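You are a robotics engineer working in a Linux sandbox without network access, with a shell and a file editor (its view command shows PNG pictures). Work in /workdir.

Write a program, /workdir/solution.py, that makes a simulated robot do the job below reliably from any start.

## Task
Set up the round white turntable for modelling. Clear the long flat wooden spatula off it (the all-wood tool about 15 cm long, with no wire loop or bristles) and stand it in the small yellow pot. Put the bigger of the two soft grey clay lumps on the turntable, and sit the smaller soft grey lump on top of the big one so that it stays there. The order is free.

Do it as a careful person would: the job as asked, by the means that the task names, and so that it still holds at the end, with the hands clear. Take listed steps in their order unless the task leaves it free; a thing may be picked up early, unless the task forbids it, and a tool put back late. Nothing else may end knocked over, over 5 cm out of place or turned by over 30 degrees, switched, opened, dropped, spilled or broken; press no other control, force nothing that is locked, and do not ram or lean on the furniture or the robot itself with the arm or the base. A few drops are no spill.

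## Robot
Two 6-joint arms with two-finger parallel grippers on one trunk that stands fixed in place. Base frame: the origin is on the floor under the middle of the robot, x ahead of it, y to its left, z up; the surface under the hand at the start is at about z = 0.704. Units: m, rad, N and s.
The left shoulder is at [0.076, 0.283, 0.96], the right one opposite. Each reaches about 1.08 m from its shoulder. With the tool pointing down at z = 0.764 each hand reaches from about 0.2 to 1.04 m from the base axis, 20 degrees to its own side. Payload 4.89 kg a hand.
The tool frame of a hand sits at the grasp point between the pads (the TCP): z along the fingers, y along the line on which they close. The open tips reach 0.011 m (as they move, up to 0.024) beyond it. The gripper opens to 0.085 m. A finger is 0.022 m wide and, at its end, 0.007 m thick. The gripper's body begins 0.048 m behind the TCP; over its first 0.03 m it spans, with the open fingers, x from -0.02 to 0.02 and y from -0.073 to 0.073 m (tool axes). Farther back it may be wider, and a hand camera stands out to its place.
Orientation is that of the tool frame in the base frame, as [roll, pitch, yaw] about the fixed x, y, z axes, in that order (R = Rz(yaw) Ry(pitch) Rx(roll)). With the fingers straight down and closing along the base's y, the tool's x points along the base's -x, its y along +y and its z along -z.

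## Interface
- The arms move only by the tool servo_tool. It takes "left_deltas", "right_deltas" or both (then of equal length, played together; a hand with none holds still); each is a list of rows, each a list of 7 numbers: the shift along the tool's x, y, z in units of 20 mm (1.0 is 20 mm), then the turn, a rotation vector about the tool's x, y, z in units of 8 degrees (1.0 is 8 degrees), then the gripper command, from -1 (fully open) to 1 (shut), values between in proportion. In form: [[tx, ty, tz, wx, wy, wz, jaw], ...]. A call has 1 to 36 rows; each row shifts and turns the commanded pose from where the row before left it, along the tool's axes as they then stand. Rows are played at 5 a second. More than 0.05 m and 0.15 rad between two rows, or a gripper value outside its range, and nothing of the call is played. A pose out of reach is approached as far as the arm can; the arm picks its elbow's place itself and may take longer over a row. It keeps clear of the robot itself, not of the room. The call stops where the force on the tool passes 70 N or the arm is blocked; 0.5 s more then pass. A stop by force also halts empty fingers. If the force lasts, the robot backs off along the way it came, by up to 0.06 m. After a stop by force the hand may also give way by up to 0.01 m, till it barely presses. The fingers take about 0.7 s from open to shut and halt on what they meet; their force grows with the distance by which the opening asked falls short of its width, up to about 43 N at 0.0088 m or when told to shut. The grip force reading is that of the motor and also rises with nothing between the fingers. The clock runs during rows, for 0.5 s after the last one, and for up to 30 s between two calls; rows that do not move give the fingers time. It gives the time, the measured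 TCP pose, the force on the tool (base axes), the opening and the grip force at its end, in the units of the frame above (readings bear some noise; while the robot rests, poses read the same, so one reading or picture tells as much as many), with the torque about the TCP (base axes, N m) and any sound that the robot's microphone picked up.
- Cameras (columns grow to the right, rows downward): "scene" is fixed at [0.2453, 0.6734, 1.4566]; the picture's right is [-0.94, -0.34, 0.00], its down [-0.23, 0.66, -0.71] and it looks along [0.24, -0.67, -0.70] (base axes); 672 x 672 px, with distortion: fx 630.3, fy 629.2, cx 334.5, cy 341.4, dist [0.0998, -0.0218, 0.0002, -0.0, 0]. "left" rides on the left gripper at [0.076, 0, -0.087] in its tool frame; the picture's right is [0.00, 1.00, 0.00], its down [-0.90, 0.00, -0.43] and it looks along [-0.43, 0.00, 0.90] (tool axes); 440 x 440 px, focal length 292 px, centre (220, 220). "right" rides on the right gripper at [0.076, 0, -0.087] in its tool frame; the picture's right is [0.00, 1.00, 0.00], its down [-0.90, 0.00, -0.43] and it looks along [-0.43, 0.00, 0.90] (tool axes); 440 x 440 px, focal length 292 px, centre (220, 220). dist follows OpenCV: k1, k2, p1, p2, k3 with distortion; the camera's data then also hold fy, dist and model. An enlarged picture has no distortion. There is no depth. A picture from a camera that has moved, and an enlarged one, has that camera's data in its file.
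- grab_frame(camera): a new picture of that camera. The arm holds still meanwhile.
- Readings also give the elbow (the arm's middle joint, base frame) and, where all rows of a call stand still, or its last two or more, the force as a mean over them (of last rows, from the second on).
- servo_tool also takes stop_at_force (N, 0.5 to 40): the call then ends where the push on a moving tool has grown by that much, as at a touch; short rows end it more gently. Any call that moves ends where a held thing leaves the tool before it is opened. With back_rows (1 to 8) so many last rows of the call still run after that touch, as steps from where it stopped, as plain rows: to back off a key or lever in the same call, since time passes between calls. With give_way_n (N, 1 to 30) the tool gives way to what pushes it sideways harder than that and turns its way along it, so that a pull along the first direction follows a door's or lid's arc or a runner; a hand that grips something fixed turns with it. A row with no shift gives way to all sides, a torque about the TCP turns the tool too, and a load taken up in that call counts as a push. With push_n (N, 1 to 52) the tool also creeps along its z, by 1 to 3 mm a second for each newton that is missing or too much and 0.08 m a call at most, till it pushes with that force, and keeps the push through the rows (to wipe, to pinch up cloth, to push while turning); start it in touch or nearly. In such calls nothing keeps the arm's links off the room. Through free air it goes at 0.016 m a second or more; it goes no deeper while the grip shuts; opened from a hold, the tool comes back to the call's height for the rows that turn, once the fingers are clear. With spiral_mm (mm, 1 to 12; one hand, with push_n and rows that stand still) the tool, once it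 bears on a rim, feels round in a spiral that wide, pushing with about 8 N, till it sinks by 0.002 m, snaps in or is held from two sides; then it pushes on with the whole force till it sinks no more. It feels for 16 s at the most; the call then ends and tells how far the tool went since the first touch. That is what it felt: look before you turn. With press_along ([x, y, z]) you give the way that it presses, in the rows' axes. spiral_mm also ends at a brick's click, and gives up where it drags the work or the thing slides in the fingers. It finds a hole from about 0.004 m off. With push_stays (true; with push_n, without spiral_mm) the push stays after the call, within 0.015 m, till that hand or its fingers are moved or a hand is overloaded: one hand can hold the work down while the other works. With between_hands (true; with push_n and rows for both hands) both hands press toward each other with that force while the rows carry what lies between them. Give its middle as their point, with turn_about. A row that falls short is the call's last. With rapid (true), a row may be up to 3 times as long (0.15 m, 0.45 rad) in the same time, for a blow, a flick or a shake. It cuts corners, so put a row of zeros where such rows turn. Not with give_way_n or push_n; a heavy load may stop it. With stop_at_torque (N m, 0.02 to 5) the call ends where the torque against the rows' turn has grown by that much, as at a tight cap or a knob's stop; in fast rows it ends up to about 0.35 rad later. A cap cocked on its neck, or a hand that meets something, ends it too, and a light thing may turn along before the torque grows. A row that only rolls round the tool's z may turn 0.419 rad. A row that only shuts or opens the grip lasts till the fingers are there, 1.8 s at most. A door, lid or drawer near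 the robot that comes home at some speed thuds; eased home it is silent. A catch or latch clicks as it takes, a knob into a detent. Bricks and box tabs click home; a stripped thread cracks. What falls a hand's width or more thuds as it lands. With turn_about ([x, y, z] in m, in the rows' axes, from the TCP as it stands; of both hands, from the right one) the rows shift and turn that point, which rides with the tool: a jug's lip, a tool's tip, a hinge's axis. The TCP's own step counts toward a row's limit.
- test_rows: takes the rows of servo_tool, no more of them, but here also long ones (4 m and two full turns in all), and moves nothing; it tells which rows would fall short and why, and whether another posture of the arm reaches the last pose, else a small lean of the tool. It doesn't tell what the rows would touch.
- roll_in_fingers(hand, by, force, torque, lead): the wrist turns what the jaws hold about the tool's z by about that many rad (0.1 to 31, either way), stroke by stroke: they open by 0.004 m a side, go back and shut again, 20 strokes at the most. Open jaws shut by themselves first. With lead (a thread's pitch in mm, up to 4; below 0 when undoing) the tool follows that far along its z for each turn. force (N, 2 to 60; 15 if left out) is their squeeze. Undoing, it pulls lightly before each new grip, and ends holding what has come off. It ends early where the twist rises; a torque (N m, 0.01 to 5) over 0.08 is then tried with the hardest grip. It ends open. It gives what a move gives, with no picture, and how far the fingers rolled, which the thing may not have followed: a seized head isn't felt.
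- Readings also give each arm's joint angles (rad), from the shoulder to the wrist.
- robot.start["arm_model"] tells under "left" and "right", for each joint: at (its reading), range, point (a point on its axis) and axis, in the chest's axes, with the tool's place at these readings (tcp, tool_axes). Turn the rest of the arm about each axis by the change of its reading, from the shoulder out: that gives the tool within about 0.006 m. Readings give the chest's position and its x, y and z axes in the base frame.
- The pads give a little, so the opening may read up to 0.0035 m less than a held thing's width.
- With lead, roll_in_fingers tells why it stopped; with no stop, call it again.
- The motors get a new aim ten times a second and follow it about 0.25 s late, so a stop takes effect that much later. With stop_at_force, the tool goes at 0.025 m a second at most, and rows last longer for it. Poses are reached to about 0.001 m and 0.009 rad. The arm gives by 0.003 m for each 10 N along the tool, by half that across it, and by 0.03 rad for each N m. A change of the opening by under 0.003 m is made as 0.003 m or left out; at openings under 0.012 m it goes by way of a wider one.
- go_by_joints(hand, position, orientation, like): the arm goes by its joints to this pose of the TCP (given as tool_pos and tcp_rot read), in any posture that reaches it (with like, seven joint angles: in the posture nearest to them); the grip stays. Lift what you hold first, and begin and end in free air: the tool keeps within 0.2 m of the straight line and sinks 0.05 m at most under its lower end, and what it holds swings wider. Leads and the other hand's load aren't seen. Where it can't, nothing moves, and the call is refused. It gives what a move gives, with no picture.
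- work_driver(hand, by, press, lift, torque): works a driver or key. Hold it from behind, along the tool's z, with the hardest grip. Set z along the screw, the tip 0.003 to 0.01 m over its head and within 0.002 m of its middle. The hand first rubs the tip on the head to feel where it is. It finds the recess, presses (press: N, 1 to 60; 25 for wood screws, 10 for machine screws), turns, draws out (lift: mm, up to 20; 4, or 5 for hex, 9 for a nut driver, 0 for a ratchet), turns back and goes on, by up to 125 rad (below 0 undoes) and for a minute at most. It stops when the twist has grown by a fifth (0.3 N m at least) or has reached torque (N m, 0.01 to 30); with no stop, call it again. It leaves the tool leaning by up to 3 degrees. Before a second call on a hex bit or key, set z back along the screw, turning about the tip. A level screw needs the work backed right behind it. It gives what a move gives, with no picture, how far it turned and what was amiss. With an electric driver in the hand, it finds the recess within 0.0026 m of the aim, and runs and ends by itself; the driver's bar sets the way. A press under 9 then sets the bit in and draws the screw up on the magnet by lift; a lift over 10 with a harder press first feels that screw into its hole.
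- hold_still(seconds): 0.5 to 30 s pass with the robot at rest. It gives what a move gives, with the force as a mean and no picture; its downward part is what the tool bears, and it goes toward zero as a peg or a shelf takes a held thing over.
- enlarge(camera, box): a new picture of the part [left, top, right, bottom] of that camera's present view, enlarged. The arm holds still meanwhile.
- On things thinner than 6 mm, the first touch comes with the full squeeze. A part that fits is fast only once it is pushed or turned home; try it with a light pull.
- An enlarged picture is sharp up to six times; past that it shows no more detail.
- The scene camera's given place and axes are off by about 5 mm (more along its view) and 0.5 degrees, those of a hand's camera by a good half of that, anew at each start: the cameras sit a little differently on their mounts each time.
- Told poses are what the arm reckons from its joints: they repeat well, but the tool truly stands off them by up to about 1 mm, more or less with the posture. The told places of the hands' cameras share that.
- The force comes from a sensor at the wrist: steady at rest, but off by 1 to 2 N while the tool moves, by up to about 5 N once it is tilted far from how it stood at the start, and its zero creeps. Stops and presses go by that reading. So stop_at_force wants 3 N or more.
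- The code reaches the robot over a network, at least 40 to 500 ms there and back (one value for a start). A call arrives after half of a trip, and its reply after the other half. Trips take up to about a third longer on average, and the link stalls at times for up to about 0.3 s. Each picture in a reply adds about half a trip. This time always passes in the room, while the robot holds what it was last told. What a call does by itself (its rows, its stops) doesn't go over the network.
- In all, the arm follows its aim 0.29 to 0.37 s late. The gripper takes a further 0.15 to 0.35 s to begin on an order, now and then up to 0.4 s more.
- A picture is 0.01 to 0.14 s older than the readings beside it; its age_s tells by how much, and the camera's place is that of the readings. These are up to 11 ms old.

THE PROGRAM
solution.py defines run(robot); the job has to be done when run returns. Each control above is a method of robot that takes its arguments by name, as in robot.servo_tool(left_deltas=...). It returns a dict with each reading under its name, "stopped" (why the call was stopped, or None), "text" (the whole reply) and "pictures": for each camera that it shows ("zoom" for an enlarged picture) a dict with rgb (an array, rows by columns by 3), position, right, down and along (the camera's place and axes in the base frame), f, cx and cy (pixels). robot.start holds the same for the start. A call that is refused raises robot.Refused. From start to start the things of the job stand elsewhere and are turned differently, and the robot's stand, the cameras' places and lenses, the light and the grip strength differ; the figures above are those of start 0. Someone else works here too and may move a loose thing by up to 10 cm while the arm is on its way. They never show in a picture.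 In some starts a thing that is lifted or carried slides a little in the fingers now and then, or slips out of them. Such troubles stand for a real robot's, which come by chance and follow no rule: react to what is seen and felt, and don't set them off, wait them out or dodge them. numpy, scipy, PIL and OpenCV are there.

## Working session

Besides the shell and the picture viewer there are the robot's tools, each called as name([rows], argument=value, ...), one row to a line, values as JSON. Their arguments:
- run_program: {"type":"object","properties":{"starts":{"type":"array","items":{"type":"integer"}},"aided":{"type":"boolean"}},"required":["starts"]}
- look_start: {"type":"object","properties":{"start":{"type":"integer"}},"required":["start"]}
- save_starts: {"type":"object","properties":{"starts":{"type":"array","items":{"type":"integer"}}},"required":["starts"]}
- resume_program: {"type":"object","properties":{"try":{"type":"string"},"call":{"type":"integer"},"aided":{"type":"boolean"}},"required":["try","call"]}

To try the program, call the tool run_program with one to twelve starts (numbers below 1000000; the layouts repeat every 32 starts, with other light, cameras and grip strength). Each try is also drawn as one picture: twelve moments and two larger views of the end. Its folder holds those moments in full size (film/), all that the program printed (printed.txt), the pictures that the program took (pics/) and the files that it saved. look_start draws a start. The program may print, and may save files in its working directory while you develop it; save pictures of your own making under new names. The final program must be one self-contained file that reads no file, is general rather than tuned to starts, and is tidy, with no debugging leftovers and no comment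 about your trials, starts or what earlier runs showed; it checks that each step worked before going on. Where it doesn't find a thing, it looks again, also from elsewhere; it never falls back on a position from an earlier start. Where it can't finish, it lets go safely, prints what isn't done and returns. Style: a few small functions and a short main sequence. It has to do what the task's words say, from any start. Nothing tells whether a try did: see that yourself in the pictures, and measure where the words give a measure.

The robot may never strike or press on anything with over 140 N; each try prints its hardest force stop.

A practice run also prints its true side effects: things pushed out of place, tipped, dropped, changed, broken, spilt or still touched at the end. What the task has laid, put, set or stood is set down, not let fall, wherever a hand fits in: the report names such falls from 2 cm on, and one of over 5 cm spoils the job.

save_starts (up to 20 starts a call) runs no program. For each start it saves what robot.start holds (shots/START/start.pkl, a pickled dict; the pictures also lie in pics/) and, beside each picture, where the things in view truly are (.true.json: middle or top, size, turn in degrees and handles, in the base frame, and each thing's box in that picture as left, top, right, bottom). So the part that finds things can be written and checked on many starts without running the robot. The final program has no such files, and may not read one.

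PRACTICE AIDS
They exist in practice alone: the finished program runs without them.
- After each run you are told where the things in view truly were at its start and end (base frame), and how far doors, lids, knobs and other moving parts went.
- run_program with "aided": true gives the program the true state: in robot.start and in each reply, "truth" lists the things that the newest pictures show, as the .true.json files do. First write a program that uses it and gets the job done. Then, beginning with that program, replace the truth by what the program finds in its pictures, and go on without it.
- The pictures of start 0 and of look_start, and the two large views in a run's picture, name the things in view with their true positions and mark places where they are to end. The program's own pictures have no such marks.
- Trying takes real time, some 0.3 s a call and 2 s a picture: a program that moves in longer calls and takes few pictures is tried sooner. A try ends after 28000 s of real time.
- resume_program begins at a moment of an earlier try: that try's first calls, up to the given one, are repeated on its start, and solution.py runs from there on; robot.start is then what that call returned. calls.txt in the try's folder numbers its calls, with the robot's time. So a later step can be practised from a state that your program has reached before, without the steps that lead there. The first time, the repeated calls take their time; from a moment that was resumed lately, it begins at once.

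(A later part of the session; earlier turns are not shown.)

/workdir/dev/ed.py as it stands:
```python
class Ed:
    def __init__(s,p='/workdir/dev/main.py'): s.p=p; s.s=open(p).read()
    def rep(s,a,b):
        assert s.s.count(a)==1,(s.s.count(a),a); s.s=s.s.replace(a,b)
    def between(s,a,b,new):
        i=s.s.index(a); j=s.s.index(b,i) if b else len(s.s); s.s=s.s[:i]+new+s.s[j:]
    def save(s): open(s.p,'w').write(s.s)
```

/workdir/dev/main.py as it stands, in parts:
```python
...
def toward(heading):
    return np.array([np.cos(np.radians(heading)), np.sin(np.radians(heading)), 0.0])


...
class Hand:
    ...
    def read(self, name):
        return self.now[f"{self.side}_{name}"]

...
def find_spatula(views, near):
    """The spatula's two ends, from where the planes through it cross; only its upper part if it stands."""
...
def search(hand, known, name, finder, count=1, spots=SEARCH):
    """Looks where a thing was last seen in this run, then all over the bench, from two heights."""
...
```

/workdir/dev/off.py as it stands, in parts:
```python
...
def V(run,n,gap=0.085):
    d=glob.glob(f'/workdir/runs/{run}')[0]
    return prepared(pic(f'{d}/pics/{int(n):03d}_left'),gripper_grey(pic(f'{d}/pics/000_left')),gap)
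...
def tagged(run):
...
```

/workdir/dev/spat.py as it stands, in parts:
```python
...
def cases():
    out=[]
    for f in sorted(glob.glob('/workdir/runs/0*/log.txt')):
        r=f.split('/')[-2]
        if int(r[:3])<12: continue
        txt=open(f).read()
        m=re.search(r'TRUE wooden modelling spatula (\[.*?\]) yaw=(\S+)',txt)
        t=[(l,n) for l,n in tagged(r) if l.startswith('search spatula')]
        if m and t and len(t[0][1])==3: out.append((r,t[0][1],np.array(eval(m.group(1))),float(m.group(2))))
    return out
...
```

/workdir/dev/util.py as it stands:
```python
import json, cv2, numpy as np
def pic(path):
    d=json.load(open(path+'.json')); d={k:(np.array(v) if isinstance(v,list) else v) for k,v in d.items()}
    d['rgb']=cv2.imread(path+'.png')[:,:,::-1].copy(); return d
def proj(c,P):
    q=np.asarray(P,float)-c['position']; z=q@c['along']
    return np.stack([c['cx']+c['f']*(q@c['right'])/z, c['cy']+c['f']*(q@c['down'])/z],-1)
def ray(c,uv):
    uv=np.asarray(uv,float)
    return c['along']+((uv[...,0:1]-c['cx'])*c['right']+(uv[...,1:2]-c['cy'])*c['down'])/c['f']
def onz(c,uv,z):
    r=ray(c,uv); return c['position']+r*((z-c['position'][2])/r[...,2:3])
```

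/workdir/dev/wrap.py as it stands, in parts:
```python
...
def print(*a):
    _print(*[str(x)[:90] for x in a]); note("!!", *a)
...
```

View /workdir/dev/v.png

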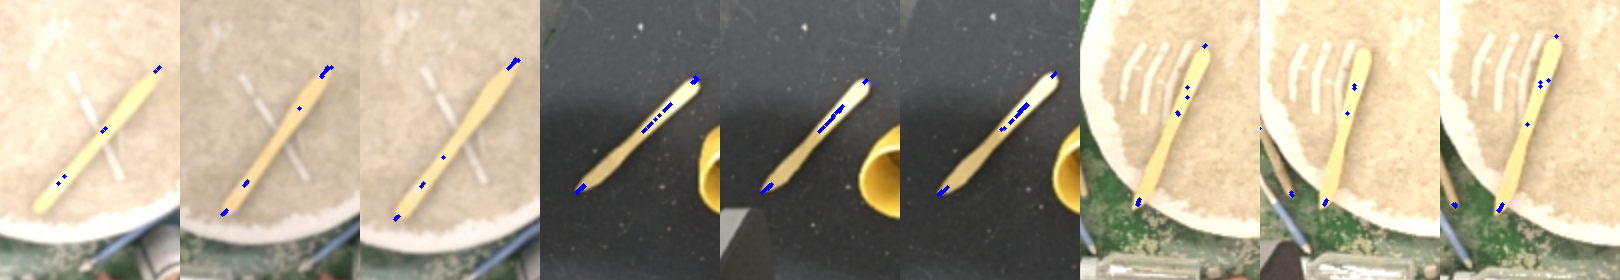

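```bash
cd /workdir/dev && cat > t3.py <<'EOF'
from ed import Ed
e=Ed()
e.between('''    light, warmth = view["light"], view["warmth"]
    plain''','''    found = []
    for mask in masks''','''    light, warmth, redness = view["light"], view["warmth"], view["redness"]
    plain = (view["free"] > 0) & (light > 60) & (redness > -0.12) & ~ndi.binary_dilation(warmth > 0.9, iterations=6)
    glow = warmth - redness + 0.6 * np.log(light / np.percentile(light[plain], 95))  # bright wood looks paler
    masks = [image > least for image in (warmth, warmth - redness) for least in np.arange(0.125, 0.55, 0.025)]
    masks += [glow > least for least in np.arange(-0.3, 0.4, 0.025)]
''')
e.save()
EOF
python3 t3.py; sed -i "/picture count differs/d" off.py; python3 spat.py | cut -c1-135 | sed 's/  */ /g'
```

```text
015_start14: | -2.0 1.7 -2.9 L 144 1.7 | -1.9 1.5 -2.4 L 143 1.5 | -2.1 1.5 -2.3 L 144 1.6 | -1.9 2.1 -3.8 L 144 1.9 2.5s
015_start21: | -0.2 -3.3 -1.1 L 146 0.6 | -0.2 -3.3 -1.9 L 146 0.6 | -0.1 -3.4 -1.0 L 147 0.6 | 0.2 -3.2 -0.2 L 146 0.6 1.8s
015_start3: | 0.4 -1.9 1.9 L 144 0.8 | 0.3 -1.9 2.3 L 145 0.8 | 0.3 -2.0 2.4 L 145 0.7 | 0.3 -1.9 2.4 L 145 0.7 2.4s
015_start8: | -0.1 4.0 -2.1 L 145 0.8 | -0.0 4.0 -1.9 L 144 1.2 | -1.5 5.0 0.7 L 142 2.8 | -2.1 5.5 0.8 L 142 2.8 2.0s
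016_start12: | 3.2 3.9 3.2 L 144 1.4 | 3.2 4.0 3.2 L 144 1.4 | 2.3 4.1 4.4 L 142 1.6 | 2.2 4.2 4.7 L 142 1.7 2.7s
020_start13: | 5.4 5.0 2.5 L 147 0.3 | 5.2 5.0 2.5 L 147 0.3 | 5.2 5.0 2.5 L 147 0.3 | 5.2 5.0 2.7 L 148 0.2 2.1s
020_start15: | -1.8 0.8 2.8 L 147 0.0 | -1.8 0.4 0.8 L 148 -0.1 | -2.1 1.2 2.6 L 148 0.6 | -1.5 -0.2 -0.5 L 146 -0.3 2.4s
016_start16: | -0.6 3.6 9.8 L 144 0.4 | -0.4 3.4 6.0 L 144 0.1 | -0.6 3.6 9.9 L 144 0.3 | -0.7 4.1 11.0 L 145 0.8 2.2s
020_start2: | -3.3 7.0 5.9 L 145 0.1 | -3.3 7.3 3.7 L 147 0.3 | -3.2 6.9 6.4 L 146 0.2 | -0.0 7.0 5.2 L 141 0.1 2.2s
020_start20: | 4.1 -0.2 -1.7 L 144 0.6 | 3.3 -0.1 -2.0 L 146 0.5 | 3.3 -0.1 -2.1 L 146 0.4 NONE 2.7s
016_start6: | 3.7 -0.2 0.5 L 148 0.4 | 3.6 -0.3 0.6 L 148 0.4 | 3.7 -0.3 0.8 L 148 0.4 | 3.4 0.1 1.8 L 148 0.1 2.5s
016_start7: | 4.1 5.1 0.5 L 147 1.7 | 4.2 5.3 1.3 L 146 1.9 | 4.2 5.4 0.2 L 146 1.9 | 3.5 5.1 0.2 L 147 1.9 2.3s
020_start0: | -2.0 -0.2 -2.6 L 148 1.5 | -2.4 -0.3 -4.5 L 150 1.3 NONE NONE 2.2s
021_start5: | -1.0 1.4 -3.5 L 147 0.4 | -0.8 1.2 -2.9 L 146 0.4 | -0.7 1.2 -2.8 L 146 0.4 | -1.1 1.4 -3.3 L 147 0.3 2.4s
021_start10: | 7.2 5.9 0.2 L 145 0.3 | 7.0 5.9 -0.4 L 145 0.2 | 8.1 5.9 2.6 L 145 0.3 NONE 1.9s
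021_start18: | 0.4 1.3 -1.9 L 148 1.7 | 0.2 1.2 -1.9 L 148 1.5 | 1.3 0.7 -0.8 L 144 1.6 NONE 2.1s
021_start9: | 1.3 2.4 0.7 L 147 1.3 | 1.6 2.7 0.8 L 148 1.5 | 1.6 2.8 -0.2 L 148 0.9 NONE 1.1s
```

```bash
cd /workdir/dev && cat > t2.py <<'EOF'
from off import *
import re
from multiprocessing import Pool
M.note=lambda *a:0
def f(a):
    r,l,ns=a
    s=find_spatula([V(r,n) for n in ns],np.array([0.6,0,0.75]))
    return s and (s['at'].round(3).tolist(),round(norm(s['ends'][0]-s['ends'][1]),3),s['stands'])
for r,k in (('021_start18',15),('016_start2',7),('021_start5',3),('020_start0',4)):
    J=[(r,l,n) for l,n in tagged(r) if l.startswith(('search spatula','stands'))][:k]
    print(r,[x and f'{x[0]}{x[1]}{"S"*x[2]}'.replace('0.','.') for x in Pool(4).map(f,J)])
R=[x.split('/')[-2] for x in sorted(glob.glob('/workdir/runs/0*/log.txt')) if int(x.split('/')[-2][:3]) in (15,16,20,21)]
J=[(r,l,n) for r in R for l,n in tagged(r) if l.startswith('stands') and 'True' in l]
o=[x and x[2] for x in Pool(4).map(f,J)]; print(len(o),o.count(True))
for r in R:
    txt=open(f'/workdir/runs/{r}/log.txt').read()
    m=re.search(r'TRUE wooden modelling spatula (\[.*?\]) yaw=(\S+)',txt); e=re.search(r'^spatula (\[\[.*?\]\])',txt,re.M)
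    if e:
        d=np.mean(eval(e.group(1)),0)-eval(m.group(1)); y=float(m.group(2)); print(r[9:],np.round([d@toward(y)*1e3,d@toward(y+90)*1e3,d[2]*1e3]).astype(int),end=' ')
EOF
python3 t2.py; cd ..; cat dev/main.py dev/wrap.py > solution.py
```

```text
021_start18 ['[.896, .108, .781].148', '[.42, -.321, .703].143', None, None, None, None, None, '[.42, -.321, .702].144', None, None, None, None, None, '[.42, -.321, .702].146', None]
016_start2 ['[.709, .187, .789].145', None, '[.709, .187, .788].146', '[.714, .187, .788].146', None, None, None]
021_start5 ['[.805, -.016, .78].146', '[.798, .038, .783].145', '[.609, .001, .71].147']
020_start0 ['[.672, .163, .779].15', '[.293, -.215, .708].147', '[.294, -.218, .707].149', None]
36 36
14 [ 1  3 -4] 21 [ 2  2 -2] 3 [ 3  1 -3] 8 [ 1  3 -1] 12 [3 1 0] 13 [4 1 5] 15 [ 3 -3 -3] 16 [1 1 3] 20 [ 2  1 -2] 6 [4 0 1] 7 [2 1 2] 0 [ 0  0 -5] 13 [4 1 7] 15 [1 0 0] 2 [-1  1  7] 20 [ 3  1 -2] 5 [3 1 1] 10 [6 3 2] 18 [ 4  1 -1] 5 [ 2  2 -3] 9 [1 2 0] 
```

run_program(starts=[33,36,39,43,46,49,51,53], aided=true)

```text
start 33: the program ran to its end; ended at 253 s after 181 calls; force stops 0; side effects: none; picture: runs/022_start33/film.png
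truly, at the start (base frame, m): wooden modelling spatula middle [0.848, 0.193, 0.783], turned -173.0 degrees; pinch pot top [0.445, -0.19, 0.709], turned -90.0 degrees; big clay lump middle [0.444, 0.047, 0.715]; middle of the turntable top [0.778, 0.147, 0.78], turned -90.0 degrees; small clay lump middle [0.475, -0.071, 0.714]; flat wooden stick middle [0.751, 0.379, 0.788], turned 22.0 degrees; dry clay scrap middle [0.739, 0.352, 0.778], turned -14.0 degrees; dry clay scrap middle [0.725, 0.355, 0.772], turned -115.0 degrees; dry clay scrap middle [0.71, 0.373, 0.773], turned -155.0 degrees; dry clay scrap middle [0.752, 0.353, 0.771], turned -58.0 degrees; dry clay scrap middle [0.71, 0.391, 0.777], turned 135.0 degrees; dry clay scrap middle [0.736, 0.383, 0.774], turned -61.0 degrees; lime pencil middle [0.715, -0.16, 0.803], turned 0.0 degrees; dry clay scrap middle [0.766, 0.373, 0.773], turned 1.0 degrees; dry clay scrap middle [0.738, 0.355, 0.762], turned -90.0 degrees; glue cap middle [0.748, -0.218, 0.825], turned -90.0 degrees
truly, at the end (base frame, m): wooden modelling spatula middle [0.438, -0.22, 0.768], turned -111.0 degrees; pinch pot top [0.446, -0.193, 0.709], turned -91.0 degrees; big clay lump middle [0.778, 0.148, 0.792]; middle of the turntable top [0.778, 0.147, 0.78], turned -89.0 degrees; small clay lump middle [0.782, 0.137, 0.824]; turntable plate middle [0.778, 0.147, 0.772], turned to 1.0 degrees (shut 0.0, open 360.0); lime pencil middle [0.715, -0.16, 0.803], turned 0.0 degrees; wire loop tool middle [0.781, -0.028, 0.724], turned 173.0 degrees; dry clay scrap middle [0.725, 0.355, 0.772], turned -115.0 degrees; dry clay scrap middle [0.739, 0.352, 0.778], turned -14.0 degrees; crimson paint cap middle [0.64, -0.443, 0.894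], turned -90.0 degrees; dry clay scrap middle [0.71, 0.373, 0.773], turned -155.0 degrees; dry clay scrap middle [0.738, 0.355, 0.762], turned -90.0 degrees; dry clay scrap middle [0.71, 0.391, 0.777], turned 135.0 degrees; flat wooden stick middle [0.751, 0.379, 0.788], turned 22.0 degrees; dry clay scrap middle [0.713, 0.386, 0.762], turned 163.0 degrees
truly, parts that move: turntable plate turns from 0 (shut) to 360 (open) degrees: -0 at the start, -0.4 to 1.4 on the way, 1 at the end
small lump: stopped in row 4 (left hand): the held thing left the tool; the commanded pose
The spatula is in its place.
The big lump is in its place.
The small lump is in its place.

start 36: the program ran to its end; ended at 232 s after 179 calls; force stops 0; side effects: none; picture: runs/022_start36/film.png
truly, at the start (base frame, m): wooden modelling spatula middle [0.79, 0.123, 0.783], turned 50.0 degrees; pinch pot top [0.495, -0.19, 0.709], turned -90.0 degrees; big clay lump middle [0.494, 0.047, 0.715]; middle of the turntable top [0.828, 0.147, 0.78], turned -90.0 degrees; small clay lump middle [0.525, -0.071, 0.714]; blue paint tube middle [0.69, -0.306, 0.813], turned -98.0 degrees; neon yellow paint cap middle [0.722, -0.367, 0.854], turned -90.0 degrees; dark purple paint cap middle [0.785, -0.28, 0.845], turned -90.0 degrees; white tissue ball middle [0.695, -0.242, 0.77], turned -90.0 degrees; crimson paint cap middle [0.69, -0.443, 0.894], turned -90.0 degrees; glue cap middle [0.798, -0.218, 0.825], turned -90.0 degrees; lime pencil middle [0.765, -0.16, 0.803], turned 0.0 degrees; neon pink paint cap middle [0.841, -0.246, 0.858], turned -90.0 degrees; black pastel box middle [0.748, -0.213, 0.77], turned -78.0 degrees; neon yellow paint bottle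 middle [0.722, -0.367, 0.8], turned -90.0 degrees; frosted can cap middle [0.844, -0.346, 0.901], turned -90.0 degrees
truly, at the end (base frame, m): wooden modelling spatula middle [0.488, -0.217, 0.768], turned -110.0 degrees; pinch pot top [0.495, -0.19, 0.709], turned -90.0 degrees; big clay lump middle [0.829, 0.146, 0.793]; middle of the turntable top [0.828, 0.147, 0.78], turned -94.0 degrees; small clay lump middle [0.83, 0.14, 0.824]; turntable plate middle [0.828, 0.147, 0.772], turned to -3.9 degrees (shut 0.0, open 360.0); turntable middle [0.828, 0.147, 0.743], turned -90.0 degrees; lime pencil middle [0.765, -0.16, 0.803], turned 0.0 degrees; yellow pinch pot middle [0.495, -0.19, 0.734], turned -90.0 degrees; wire loop tool middle [0.831, -0.028, 0.724], turned 173.0 degrees; crimson paint cap middle [0.69, -0.443, 0.894], turned -90.0 degrees; brown jar lid middle [0.634, -0.643, 0.772], turned -90.0 degrees; black pastel box middle [0.748, -0.213, 0.77], turned -78.0 degrees; white tissue ball middle [0.695, -0.242, 0.77], turned -90.0 degrees; clay scrap tub middle [0.788, 0.38, 0.766], turned -90.0 degrees; glue cap middle [0.798, -0.218, 0.825], turned -90.0 degrees
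truly, parts that move: turntable plate turns from 0 (shut) to 360 (open) degrees: -0 at the start, -4.4 to -0 on the way, -3.9 at the end; palette lid turns from 0 (shut) to 178 (open) degrees: -0 at the start, -0 to -0 on the way, -0 at the end; mist bottle button slides from 0 (shut) to 6 (open) mm: -0 at the start, -0 to -0 on the way, -0 at the end
spatula: stopped in row 4 (left hand): the held thing left the tool; the commanded pose is
The spatula is in its place.
The big lump is in its place.
The small lump is in its place.

start 39: the program ran to its end; ended at 190 s after 158 calls; force stops 0; side effects: none; picture: runs/022_start39/film.png
truly, at the start (base frame, m): wooden modelling spatula middle [0.711, 0.101, 0.783], turned -153.0 degrees; pinch pot top [0.445, -0.24, 0.709], turned -90.0 degrees; big clay lump middle [0.444, -0.003, 0.715]; middle of the turntable top [0.778, 0.097, 0.78], turned -90.0 degrees; small clay lump middle [0.475, -0.121, 0.714]; flat wooden stick middle [0.751, 0.329, 0.788], turned 22.0 degrees; dry clay scrap middle [0.71, 0.341, 0.777], turned 135.0 degrees; dry clay scrap middle [0.732, 0.352, 0.777], turned 108.0 degrees; dry clay scrap middle [0.71, 0.324, 0.773], turned -155.0 degrees; dry clay scrap middle [0.739, 0.302, 0.778], turned -14.0 degrees; dry clay scrap middle [0.736, 0.333, 0.774], turned -61.0 degrees; dry clay scrap middle [0.716, 0.349, 0.769], turned 132.0 degrees; dry clay scrap middle [0.725, 0.305, 0.772], turned -115.0 degrees; dry clay scrap middle [0.75, 0.358, 0.776], turned 31.0 degrees; dry clay scrap middle [0.712, 0.336, 0.762], turned 163.0 degrees; dry clay scrap middle [0.759, 0.346, 0.772], turned 51.0 degrees
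truly, at the end (base frame, m): wooden modelling spatula middle [0.437, -0.27, 0.768], turned -107.0 degrees; pinch pot top [0.444, -0.243, 0.709], turned -88.0 degrees; big clay lump middle [0.78, 0.095, 0.792]; middle of the turntable top [0.778, 0.097, 0.78], turned -91.0 degrees; small clay lump middle [0.778, 0.09, 0.823]; turntable plate middle [0.778, 0.097, 0.772], turned to -0.7 degrees (shut 0.0, open 360.0); crimson paint cap middle [0.64, -0.493, 0.894], turned -90.0 degrees; clay scrap tub middle [0.738, 0.33, 0.766], turned -90.0 degrees; wire loop tool middle [0.781, -0.077, 0.724], turned 173.0 degrees; lime pencil middle [0.715, -0.21, 0.803], turned 0.0 degrees; craft mat middle [0.852, 0.102, 0.721], turned -82.0 degrees; brown jar lid middle [0.584, -0.693, 0.772], turned -90.0 degrees; fixative spray button middle [0.712, -0.494, 0.902], slid to -0.0 (shut 0.0, open 0.003); crimson paint bottle middle [0.64, -0.493, 0.821], turned -90.0 degrees; palette lid middle [0.778, 0.35, 0.735], turned to -0.0 degrees (shut 0.0, open 178.0); folding paint palette middle [0.778, 0.35, 0.725], turned -84.0 degrees
truly, parts that move: fixative spray button slides from 0 (shut) to 3 (open) mm: -0 at the start, -0 to -0 on the way, -0 at the end; turntable plate turns from 0 (shut) to 360 (open) degrees: -0 at the start, -0.9 to 0.1 on the way, -0.7 at the end; palette lid turns from 0 (shut) to 178 (open) degrees: -0 at the start, -0 to -0 on the way, -0 at the end
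The spatula is in its place.
The big lump is in its place.
The small lump is in its place.

start 43: the program ran to its end; ended at 255 s after 170 calls; force stops 0; side effects: none; picture: runs/022_start43/film.png
truly, at the start (base frame, m): wooden modelling spatula middle [0.748, 0.111, 0.783], turned 173.0 degrees; pinch pot top [0.395, -0.24, 0.709], turned -90.0 degrees; big clay lump middle [0.394, -0.003, 0.715]; middle of the turntable top [0.728, 0.097, 0.78], turned -90.0 degrees; small clay lump middle [0.425, -0.121, 0.714]; neon pink paint cap middle [0.741, -0.296, 0.858], turned -90.0 degrees; dark purple paint cap middle [0.685, -0.33, 0.845], turned -90.0 degrees; glue cap middle [0.698, -0.268, 0.825], turned -90.0 degrees; frosted can cap middle [0.744, -0.396, 0.901], turned -90.0 degrees; varnish spray button middle [0.744, -0.396, 0.902], slid to -0.0 (shut 0.0, open 0.003); lime pencil middle [0.665, -0.21, 0.803], turned 0.0 degrees; neon pink paint bottle middle [0.741, -0.296, 0.801], turned -90.0 degrees; dark purple paint bottle middle [0.685, -0.33, 0.794], turned -90.0 degrees; small glue bottle middle [0.698, -0.268, 0.782], turned -90.0 degrees; neon yellow paint cap middle [0.622, -0.417, 0.854], turned -90.0 degrees; black pastel box middle [0.648, -0.263, 0.77], turned -78.0 degrees
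truly, at the end (base frame, m): wooden modelling spatula middle [0.39, -0.269, 0.783], turned -104.0 degrees; pinch pot top [0.395, -0.241, 0.709], turned -90.0 degrees; big clay lump middle [0.731, 0.097, 0.792]; middle of the turntable top [0.728, 0.097, 0.78], turned -90.0 degrees; small clay lump middle [0.727, 0.094, 0.822]; turntable plate middle [0.728, 0.097, 0.772], turned to 0.1 degrees (shut 0.0, open 360.0); dry clay scrap middle [0.675, 0.305, 0.772], turned -115.0 degrees; dry clay scrap middle [0.689, 0.302, 0.778], turned -14.0 degrees; crimson paint cap middle [0.59, -0.493, 0.894], turned -90.0 degrees; dry clay scrap middle [0.66, 0.323, 0.773], turned -155.0 degrees; dry clay scrap middle [0.702, 0.303, 0.771], turned -58.0 degrees; dry clay scrap middle [0.688, 0.305, 0.762], turned -90.0 degrees; dry clay scrap middle [0.66, 0.341, 0.777], turned 135.0 degrees; flat wooden stick middle [0.701, 0.329, 0.788], turned 22.0 degrees; dry clay scrap middle [0.686, 0.333, 0.774], turned -61.0 degrees; dry clay scrap middle [0.663, 0.336, 0.762], turned 163.0 degrees
truly, parts that move: varnish spray button slides from 0 (shut) to 3 (open) mm: -0 at the start, -0 to -0 on the way, -0 at the end; turntable plate turns from 0 (shut) to 360 (open) degrees: -0 at the start, -0.7 to 0.3 on the way, 0.1 at the end; fixative spray button slides from 0 (shut) to 3 (open) mm: -0 at the start, -0 to -0 on the way, -0 at the end
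spatula: the fingers missed the spatula
The spatula is in its place.
The big lump is in its place.
The small lump is in its place.

start 46: the program ran to its end; ended at 245 s after 156 calls; force stops 0; side effects: none; picture: runs/022_start46/film.png
truly, at the start (base frame, m): wooden modelling spatula middle [0.897, 0.055, 0.783], turned -138.0 degrees; pinch pot top [0.495, -0.24, 0.709], turned -90.0 degrees; big clay lump middle [0.494, -0.003, 0.715]; middle of the turntable top [0.828, 0.097, 0.78], turned -90.0 degrees; small clay lump middle [0.525, -0.121, 0.714]; crimson paint cap middle [0.69, -0.493, 0.894], turned -90.0 degrees; blue paint tube middle [0.69, -0.356, 0.813], turned -98.0 degrees; dry clay scrap middle [0.76, 0.341, 0.777], turned 135.0 degrees; dry clay scrap middle [0.76, 0.324, 0.773], turned -155.0 degrees; neon yellow paint cap middle [0.722, -0.417, 0.854], turned -90.0 degrees; flat wooden stick middle [0.801, 0.329, 0.788], turned 22.0 degrees; dry clay scrap middle [0.775, 0.305, 0.772], turned -115.0 degrees; dry clay scrap middle [0.789, 0.302, 0.778], turned -14.0 degrees; dry clay scrap middle [0.766, 0.349, 0.769], turned 132.0 degrees; dry clay scrap middle [0.782, 0.352, 0.777], turned 108.0 degrees; dry clay scrap middle [0.786, 0.333, 0.774], turned -61.0 degrees
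truly, at the end (base frame, m): wooden modelling spatula middle [0.489, -0.269, 0.783], turned -104.0 degrees; pinch pot top [0.494, -0.241, 0.709], turned -88.0 degrees; big clay lump middle [0.831, 0.096, 0.792]; middle of the turntable top [0.828, 0.097, 0.78], turned -90.0 degrees; small clay lump middle [0.824, 0.093, 0.822]; turntable plate middle [0.828, 0.097, 0.772], turned to 0.4 degrees (shut 0.0, open 360.0); dry clay scrap middle [0.775, 0.305, 0.772], turned -115.0 degrees; dry clay scrap middle [0.76, 0.324, 0.773], turned -155.0 degrees; dry clay scrap middle [0.789, 0.302, 0.778], turned -14.0 degrees; dry clay scrap middle [0.76, 0.341, 0.777], turned 135.0 degrees; dry clay scrap middle [0.788, 0.305, 0.762], turned -90.0 degrees; dry clay scrap middle [0.802, 0.303, 0.771], turned -58.0 degrees; flat wooden stick middle [0.801, 0.329, 0.788], turned 22.0 degrees; dry clay scrap middle [0.786, 0.333, 0.774], turned -61.0 degrees; dry clay scrap middle [0.766, 0.349, 0.769], turned 132.0 degrees; crimson paint cap middle [0.69, -0.493, 0.894], turned -90.0 degrees
truly, parts that move: turntable plate turns from 0 (shut) to 360 (open) degrees: -0 at the start, -0 to 0.7 on the way, 0.4 at the end
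The spatula is in its place.
The big lump is in its place.
The small lump is in its place.

start 49: the program ran to its end; ended at 278 s after 176 calls; force stops 0; side effects: none; picture: runs/022_start49/film.png
truly, at the start (base frame, m): wooden modelling spatula middle [0.748, -0.033, 0.783], turned 158.0 degrees; pinch pot top [0.445, -0.29, 0.709], turned -90.0 degrees; big clay lump middle [0.444, -0.053, 0.715]; middle of the turntable top [0.778, 0.047, 0.78], turned -90.0 degrees; small clay lump middle [0.475, -0.171, 0.714]; blue paint tube middle [0.64, -0.406, 0.813], turned -98.0 degrees; dry clay scrap middle [0.739, 0.252, 0.778], turned -14.0 degrees; dry clay scrap middle [0.725, 0.255, 0.772], turned -115.0 degrees; neon yellow paint cap middle [0.672, -0.467, 0.854], turned -90.0 degrees; dark purple paint cap middle [0.735, -0.38, 0.845], turned -90.0 degrees; dry clay scrap middle [0.71, 0.273, 0.773], turned -155.0 degrees; white tissue ball middle [0.645, -0.342, 0.77], turned -90.0 degrees; flat wooden stick middle [0.751, 0.279, 0.788], turned 22.0 degrees; dry clay scrap middle [0.71, 0.291, 0.777], turned 135.0 degrees; lime pencil middle [0.715, -0.26, 0.803], turned 0.0 degrees; dry clay scrap middle [0.752, 0.253, 0.771], turned -58.0 degrees
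truly, at the end (base frame, m): wooden modelling spatula middle [0.439, -0.32, 0.783], turned -105.0 degrees; pinch pot top [0.443, -0.292, 0.709], turned -87.0 degrees; big clay lump middle [0.78, 0.046, 0.792]; middle of the turntable top [0.778, 0.047, 0.78], turned -90.0 degrees; small clay lump middle [0.777, 0.042, 0.822]; turntable plate middle [0.778, 0.047, 0.772], turned to 0.4 degrees (shut 0.0, open 360.0); dry clay scrap middle [0.725, 0.255, 0.772], turned -115.0 degrees; dry clay scrap middle [0.71, 0.273, 0.773], turned -155.0 degrees; dry clay scrap middle [0.739, 0.252, 0.778], turned -14.0 degrees; dry clay scrap middle [0.71, 0.291, 0.777], turned 135.0 degrees; dry clay scrap middle [0.738, 0.255, 0.762], turned -90.0 degrees; dry clay scrap middle [0.752, 0.253, 0.771], turned -58.0 degrees; dry clay scrap middle [0.713, 0.286, 0.762], turned 163.0 degrees; flat wooden stick middle [0.751, 0.279, 0.788], turned 22.0 degrees; dry clay scrap middle [0.736, 0.283, 0.774], turned -61.0 degrees; dry clay scrap middle [0.716, 0.299, 0.769], turned 132.0 degrees
truly, parts that move: fixative spray button slides from 0 (shut) to 3 (open) mm: -0 at the start, -0 to -0 on the way, -0 at the end; turntable plate turns from 0 (shut) to 360 (open) degrees: -0 at the start, -0 to 0.9 on the way, 0.4 at the end; mist bottle button slides from 0 (shut) to 6 (open) mm: -0 at the start, -0 to -0 on the way, -0 at the end
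spatula: the fingers missed the spatula
The spatula is in its place.
The big lump is in its place.
The small lump is in its place.

start 51: the program ran to its end; ended at 263 s after 176 calls; force stops 0; side effects: none; picture: runs/022_start51/film.png
truly, at the start (base frame, m): wooden modelling spatula middle [0.83, 0.155, 0.783], turned 92.0 degrees; pinch pot top [0.445, -0.24, 0.709], turned -90.0 degrees; big clay lump middle [0.444, -0.003, 0.715]; middle of the turntable top [0.778, 0.097, 0.78], turned -90.0 degrees; small clay lump middle [0.475, -0.121, 0.714]; blue paint tube middle [0.64, -0.356, 0.813], turned -98.0 degrees; white tissue ball middle [0.645, -0.292, 0.77], turned -90.0 degrees; dark purple paint cap middle [0.735, -0.33, 0.845], turned -90.0 degrees; neon yellow paint cap middle [0.672, -0.417, 0.854], turned -90.0 degrees; dry clay scrap middle [0.71, 0.323, 0.773], turned -155.0 degrees; dry clay scrap middle [0.725, 0.305, 0.772], turned -115.0 degrees; dry clay scrap middle [0.71, 0.341, 0.777], turned 135.0 degrees; dry clay scrap middle [0.739, 0.302, 0.778], turned -14.0 degrees; flat wooden stick middle [0.751, 0.329, 0.788], turned 22.0 degrees; lime pencil middle [0.715, -0.21, 0.803], turned 0.0 degrees; glue cap middle [0.748, -0.268, 0.825], turned -90.0 degrees
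truly, at the end (base frame, m): wooden modelling spatula middle [0.435, -0.267, 0.768], turned -112.0 degrees; pinch pot top [0.444, -0.241, 0.709], turned -89.0 degrees; big clay lump middle [0.78, 0.095, 0.793]; middle of the turntable top [0.778, 0.097, 0.78], turned -93.0 degrees; small clay lump middle [0.779, 0.09, 0.823]; turntable plate middle [0.778, 0.097, 0.772], turned to -2.7 degrees (shut 0.0, open 360.0); turntable middle [0.778, 0.097, 0.743], turned -90.0 degrees; dry clay scrap middle [0.725, 0.305, 0.772], turned -115.0 degrees; dry clay scrap middle [0.739, 0.302, 0.778], turned -14.0 degrees; dry clay scrap middle [0.738, 0.305, 0.762], turned -90.0 degrees; crimson paint cap middle [0.64, -0.493, 0.894], turned -90.0 degrees; dry clay scrap middle [0.752, 0.303, 0.771], turned -58.0 degrees; flat wooden stick middle [0.751, 0.329, 0.788], turned 22.0 degrees; clay scrap tub middle [0.738, 0.33, 0.766], turned -90.0 degrees; dry clay scrap middle [0.766, 0.323, 0.773], turned 1.0 degrees; dry clay scrap middle [0.75, 0.358, 0.776], turned 31.0 degrees
truly, parts that move: turntable plate turns from 0 (shut) to 360 (open) degrees: -0 at the start, -8.2 to -0 on the way, -2.7 at the end
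spatula: the fingers missed the spatula
The spatula is in its place.
The big lump is in its place.
The small lump is in its place.

start 53: the program ran to its end; ended at 233 s after 155 calls; force stops 0; side effects: none; picture: runs/022_start53/film.png
truly, at the start (base frame, m): wooden modelling spatula middle [0.704, 0.111, 0.783], turned -82.0 degrees; pinch pot top [0.445, -0.19, 0.709], turned -90.0 degrees; big clay lump middle [0.444, 0.047, 0.715]; middle of the turntable top [0.778, 0.147, 0.78], turned -90.0 degrees; small clay lump middle [0.475, -0.071, 0.714]; dark purple paint cap middle [0.735, -0.28, 0.845], turned -90.0 degrees; glue cap middle [0.748, -0.218, 0.825], turned -90.0 degrees; neon pink paint cap middle [0.791, -0.246, 0.858], turned -90.0 degrees; lime pencil middle [0.715, -0.16, 0.803], turned 0.0 degrees; frosted can cap middle [0.794, -0.346, 0.901], turned -90.0 degrees; neon yellow paint cap middle [0.672, -0.367, 0.854], turned -90.0 degrees; blue paint tube middle [0.64, -0.306, 0.813], turned -98.0 degrees; black pastel box middle [0.698, -0.213, 0.77], turned -78.0 degrees; dark purple paint bottle middle [0.735, -0.28, 0.794], turned -90.0 degrees; small glue bottle middle [0.748, -0.218, 0.782], turned -90.0 degrees; white tissue ball middle [0.645, -0.242, 0.77], turned -90.0 degrees
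truly, at the end (base frame, m): wooden modelling spatula middle [0.439, -0.222, 0.783], turned 72.0 degrees; pinch pot top [0.444, -0.194, 0.709], turned -89.0 degrees; big clay lump middle [0.781, 0.145, 0.793]; middle of the turntable top [0.778, 0.147, 0.78], turned -90.0 degrees; small clay lump middle [0.777, 0.143, 0.824]; turntable plate middle [0.778, 0.147, 0.772], turned to -0.2 degrees (shut 0.0, open 360.0); lime pencil middle [0.715, -0.16, 0.803], turned 0.0 degrees; wire loop tool middle [0.781, -0.028, 0.724], turned 173.0 degrees; dry clay scrap middle [0.725, 0.355, 0.772], turned -115.0 degrees; dry clay scrap middle [0.739, 0.352, 0.778], turned -14.0 degrees; crimson paint cap middle [0.64, -0.443, 0.894], turned -90.0 degrees; dry clay scrap middle [0.71, 0.373, 0.773], turned -155.0 degrees; dry clay scrap middle [0.718, 0.365, 0.762], turned -148.0 degrees; dry clay scrap middle [0.738, 0.355, 0.762], turned -90.0 degrees; dry clay scrap middle [0.752, 0.353, 0.771], turned -58.0 degrees; dry clay scrap middle [0.71, 0.391, 0.777], turned 135.0 degrees
truly, parts that move: turntable plate turns from 0 (shut) to 360 (open) degrees: -0 at the start, -0.2 to 0.1 on the way, -0.2 at the end
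The spatula is in its place.
The big lump is in its place.
The small lump is in its place.
```

```bash
cd /workdir && dev/rel 022_start33 022_start36 022_start39 022_start43 022_start46 022_start49 022_start51 | cut -c1-200; for s in 33 36 43 49 51; do echo "-- $s"; dev/lg 022_start$s 100 | grep -B3 -A2 -m1 '^!!'; done; grep -A12 -m1 "^take small" runs/022_start33/log.txt | grep -v "picture\|TRUE" | sed 's/  */ /g' | cut -c1-100
```

```text
022_start33: [25.122  .099];S [.445, -.2, .784] -102.0 81;S [.442, -.221, .785] -102.0 81;P [.446, -.193, .734] -91.0 0;S [.442, -.219, .785] -102.0 81;S [.438, -.22, .768] -111.0 50;
022_start36: [29.105  .097];S [.493, -.199, .783] -102.0 79;S [.489, -.219, .784] -102.0 78;S [.488, -.217, .768] -110.0 50;
022_start39: [27.996  .096];S [.443, -.251, .783] -103.0 81;S [.44, -.271, .785] -103.0 81;P [.444, -.243, .734] -88.0 0;S [.44, -.27, .783] -103.0 81;S [.437, -.27, .768] -107.0 50;
022_start43: [25.907  .094];S [.393, -.251, .783] -104.0 80;S [.39, -.27, .784] -103.0 79;
022_start46: [25.563  .097];S [.493, -.25, .783] -102.0 80;S [.489, -.27, .784] -103.0 80;P [.494, -.242, .735] -88.0 1;
022_start49: [26.135  .095];S [.442, -.301, .783] -105.0 80;S [.438, -.321, .785] -104.0 80;P [.443, -.292, .735] -87.0 1;S [.439, -.32, .783] -104.0 80;
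022_start51: [27.361  .093];S [.443, -.251, .783] -104.0 80;S [.44, -.271, .785] -103.0 79;P [.444, -.241, .735] -89.0 2;S [.44, -.27, .783] -103.0 79;S [.435, -.267, .768] -111.0 50;P [.444, -.241, .
-- 33
again [ 0.0004 -0.0011 -0. ]
 #128 T small lump [0.475, -0.071, 0.716] top_z=0.732
 #129 T small lump [0.476, -0.069, 0.72] top_z=0.736
!! small lump: stopped in row 4 (left hand): the held thing left the tool; the commanded pose is now
 #132 T small lump [0.479, -0.068, 0.717] top_z=0.734
stack? [0.7736 0.1431 0.817 ] [0.028 0.03 ] 0 0.0
-- 36
search spatula [0.827 0.146 0.776] 0.43 [0.7913 0.1249 0.7793]
spatula [[0.8373, 0.1816, 0.7808], [0.7453, 0.0681, 0.7778]] [ 0.778 0.109 0.803 50.974 -25. -0. ]
 #37 T spatula [0.788, 0.122, 0.783] yaw=51.0 tilt=0
!! spatula: stopped in row 4 (left hand): the held thing left the tool; the commanded pose is now th
search spatula [0.778 0.11 0.744] 0.43 [0.7899 0.1238 0.7789]
spatula [[0.8336, 0.1819, 0.7808], [0.7462, 0.0658, 0.777]] [ 0.803 0.141 0.802 -126.998 -25. 0. ]
-- 43
search spatula [0.737 0.093 0.782] 0.43 [0.7468 0.1107 0.7809]
spatula [[0.6744, 0.1191, 0.7789], [0.8191, 0.1023, 0.7829]] [ 0.726 0.113 0.804 -6.635 -25. -0. ]
 #33 T spatula [0.732, 0.175, 0.783] yaw=167.0 tilt=0
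!! spatula: the fingers missed the spatula
search spatula [0.747 0.111 0.781] 0.43 [0.7317 0.1757 0.7853]
spatula [[0.6607, 0.1916, 0.7861], [0.8026, 0.1597, 0.7845]] [ 0.711 0.18 0.809 -12.648 -25. -0. ]
-- 49
search spatula [0.789 0.039 0.781] 0.43 [ 0.7451 -0.0329 0.7846]
spatula [[0.6777, -0.0075, 0.7823], [0.8124, -0.0583, 0.7868]] [ 0.726 -0.026 0.808 -20.662 -25. -0.
 #33 T spatula [0.787, 0.041, 0.783] yaw=164.0 tilt=0
!! spatula: the fingers missed the spatula
search spatula [ 0.745 -0.033 0.785] 0.43 [0.784 0.0408 0.7817]
spatula [[0.7117, 0.0587, 0.7835], [0.8563, 0.0228, 0.7799]] [ 0.764 0.046 0.805 -13.952 -25. -0. ]
-- 51
spatula [[0.8269, 0.2287, 0.7827], [0.8334, 0.0828, 0.7807]] [ 0.829 0.177 0.805 -87.457 -25. 0. ]
 #33 T spatula [0.769, 0.149, 0.783] yaw=109.0 tilt=0
 #36 T spatula [0.776, 0.15, 0.783] yaw=101.0 tilt=0
!! spatula: the fingers missed the spatula
 #37 T spatula [0.771, 0.149, 0.783] yaw=107.0 tilt=0
search spatula [0.83 0.156 0.782] 0.43 [0.7704 0.1496 0.7812]
take small lump -63 0.0412 [ 0.4742 -0.0722 0.709 ]
 #122 t168.2 [0.4742, -0.0718, 0.7765] o0.066 g0.0 F[-0.3, 0.5, 0.0] 
again [ 0.0004 -0.0011 -0. ]
 #124 t172.1 [0.4747, -0.0725, 0.7213] o0.066 g0.0 F[-0.1, 0.0, -0.1] 
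 #125 t173.2 [0.474, -0.0715, 0.7297] o0.066 g0.0 F[-0.3, 0.2, -0.4] 
 #126 t174.8 [0.474, -0.0716, 0.73] o0.0343 g3.8 F[0.0, 0.1, 0.2] 
 #127 t175.8 [0.4744, -0.0723, 0.7301] o0.0343 g3.3 F[-1.0, 0.8, -0.8] 
 #128 t177.2 [0.4744, -0.0724, 0.7303] o0.0299 g6.2 F[-0.6, 0.3, 0.3] 
 #129 t179.3 [0.4745, -0.0724, 0.745] o0.0299 g0.1 F[0.3, -0.7, -0.8] stopped in row 4 (left hand): 
!! small lump: stopped in row 4 (left hand): the held thing left the tool; the commanded pose is now
```

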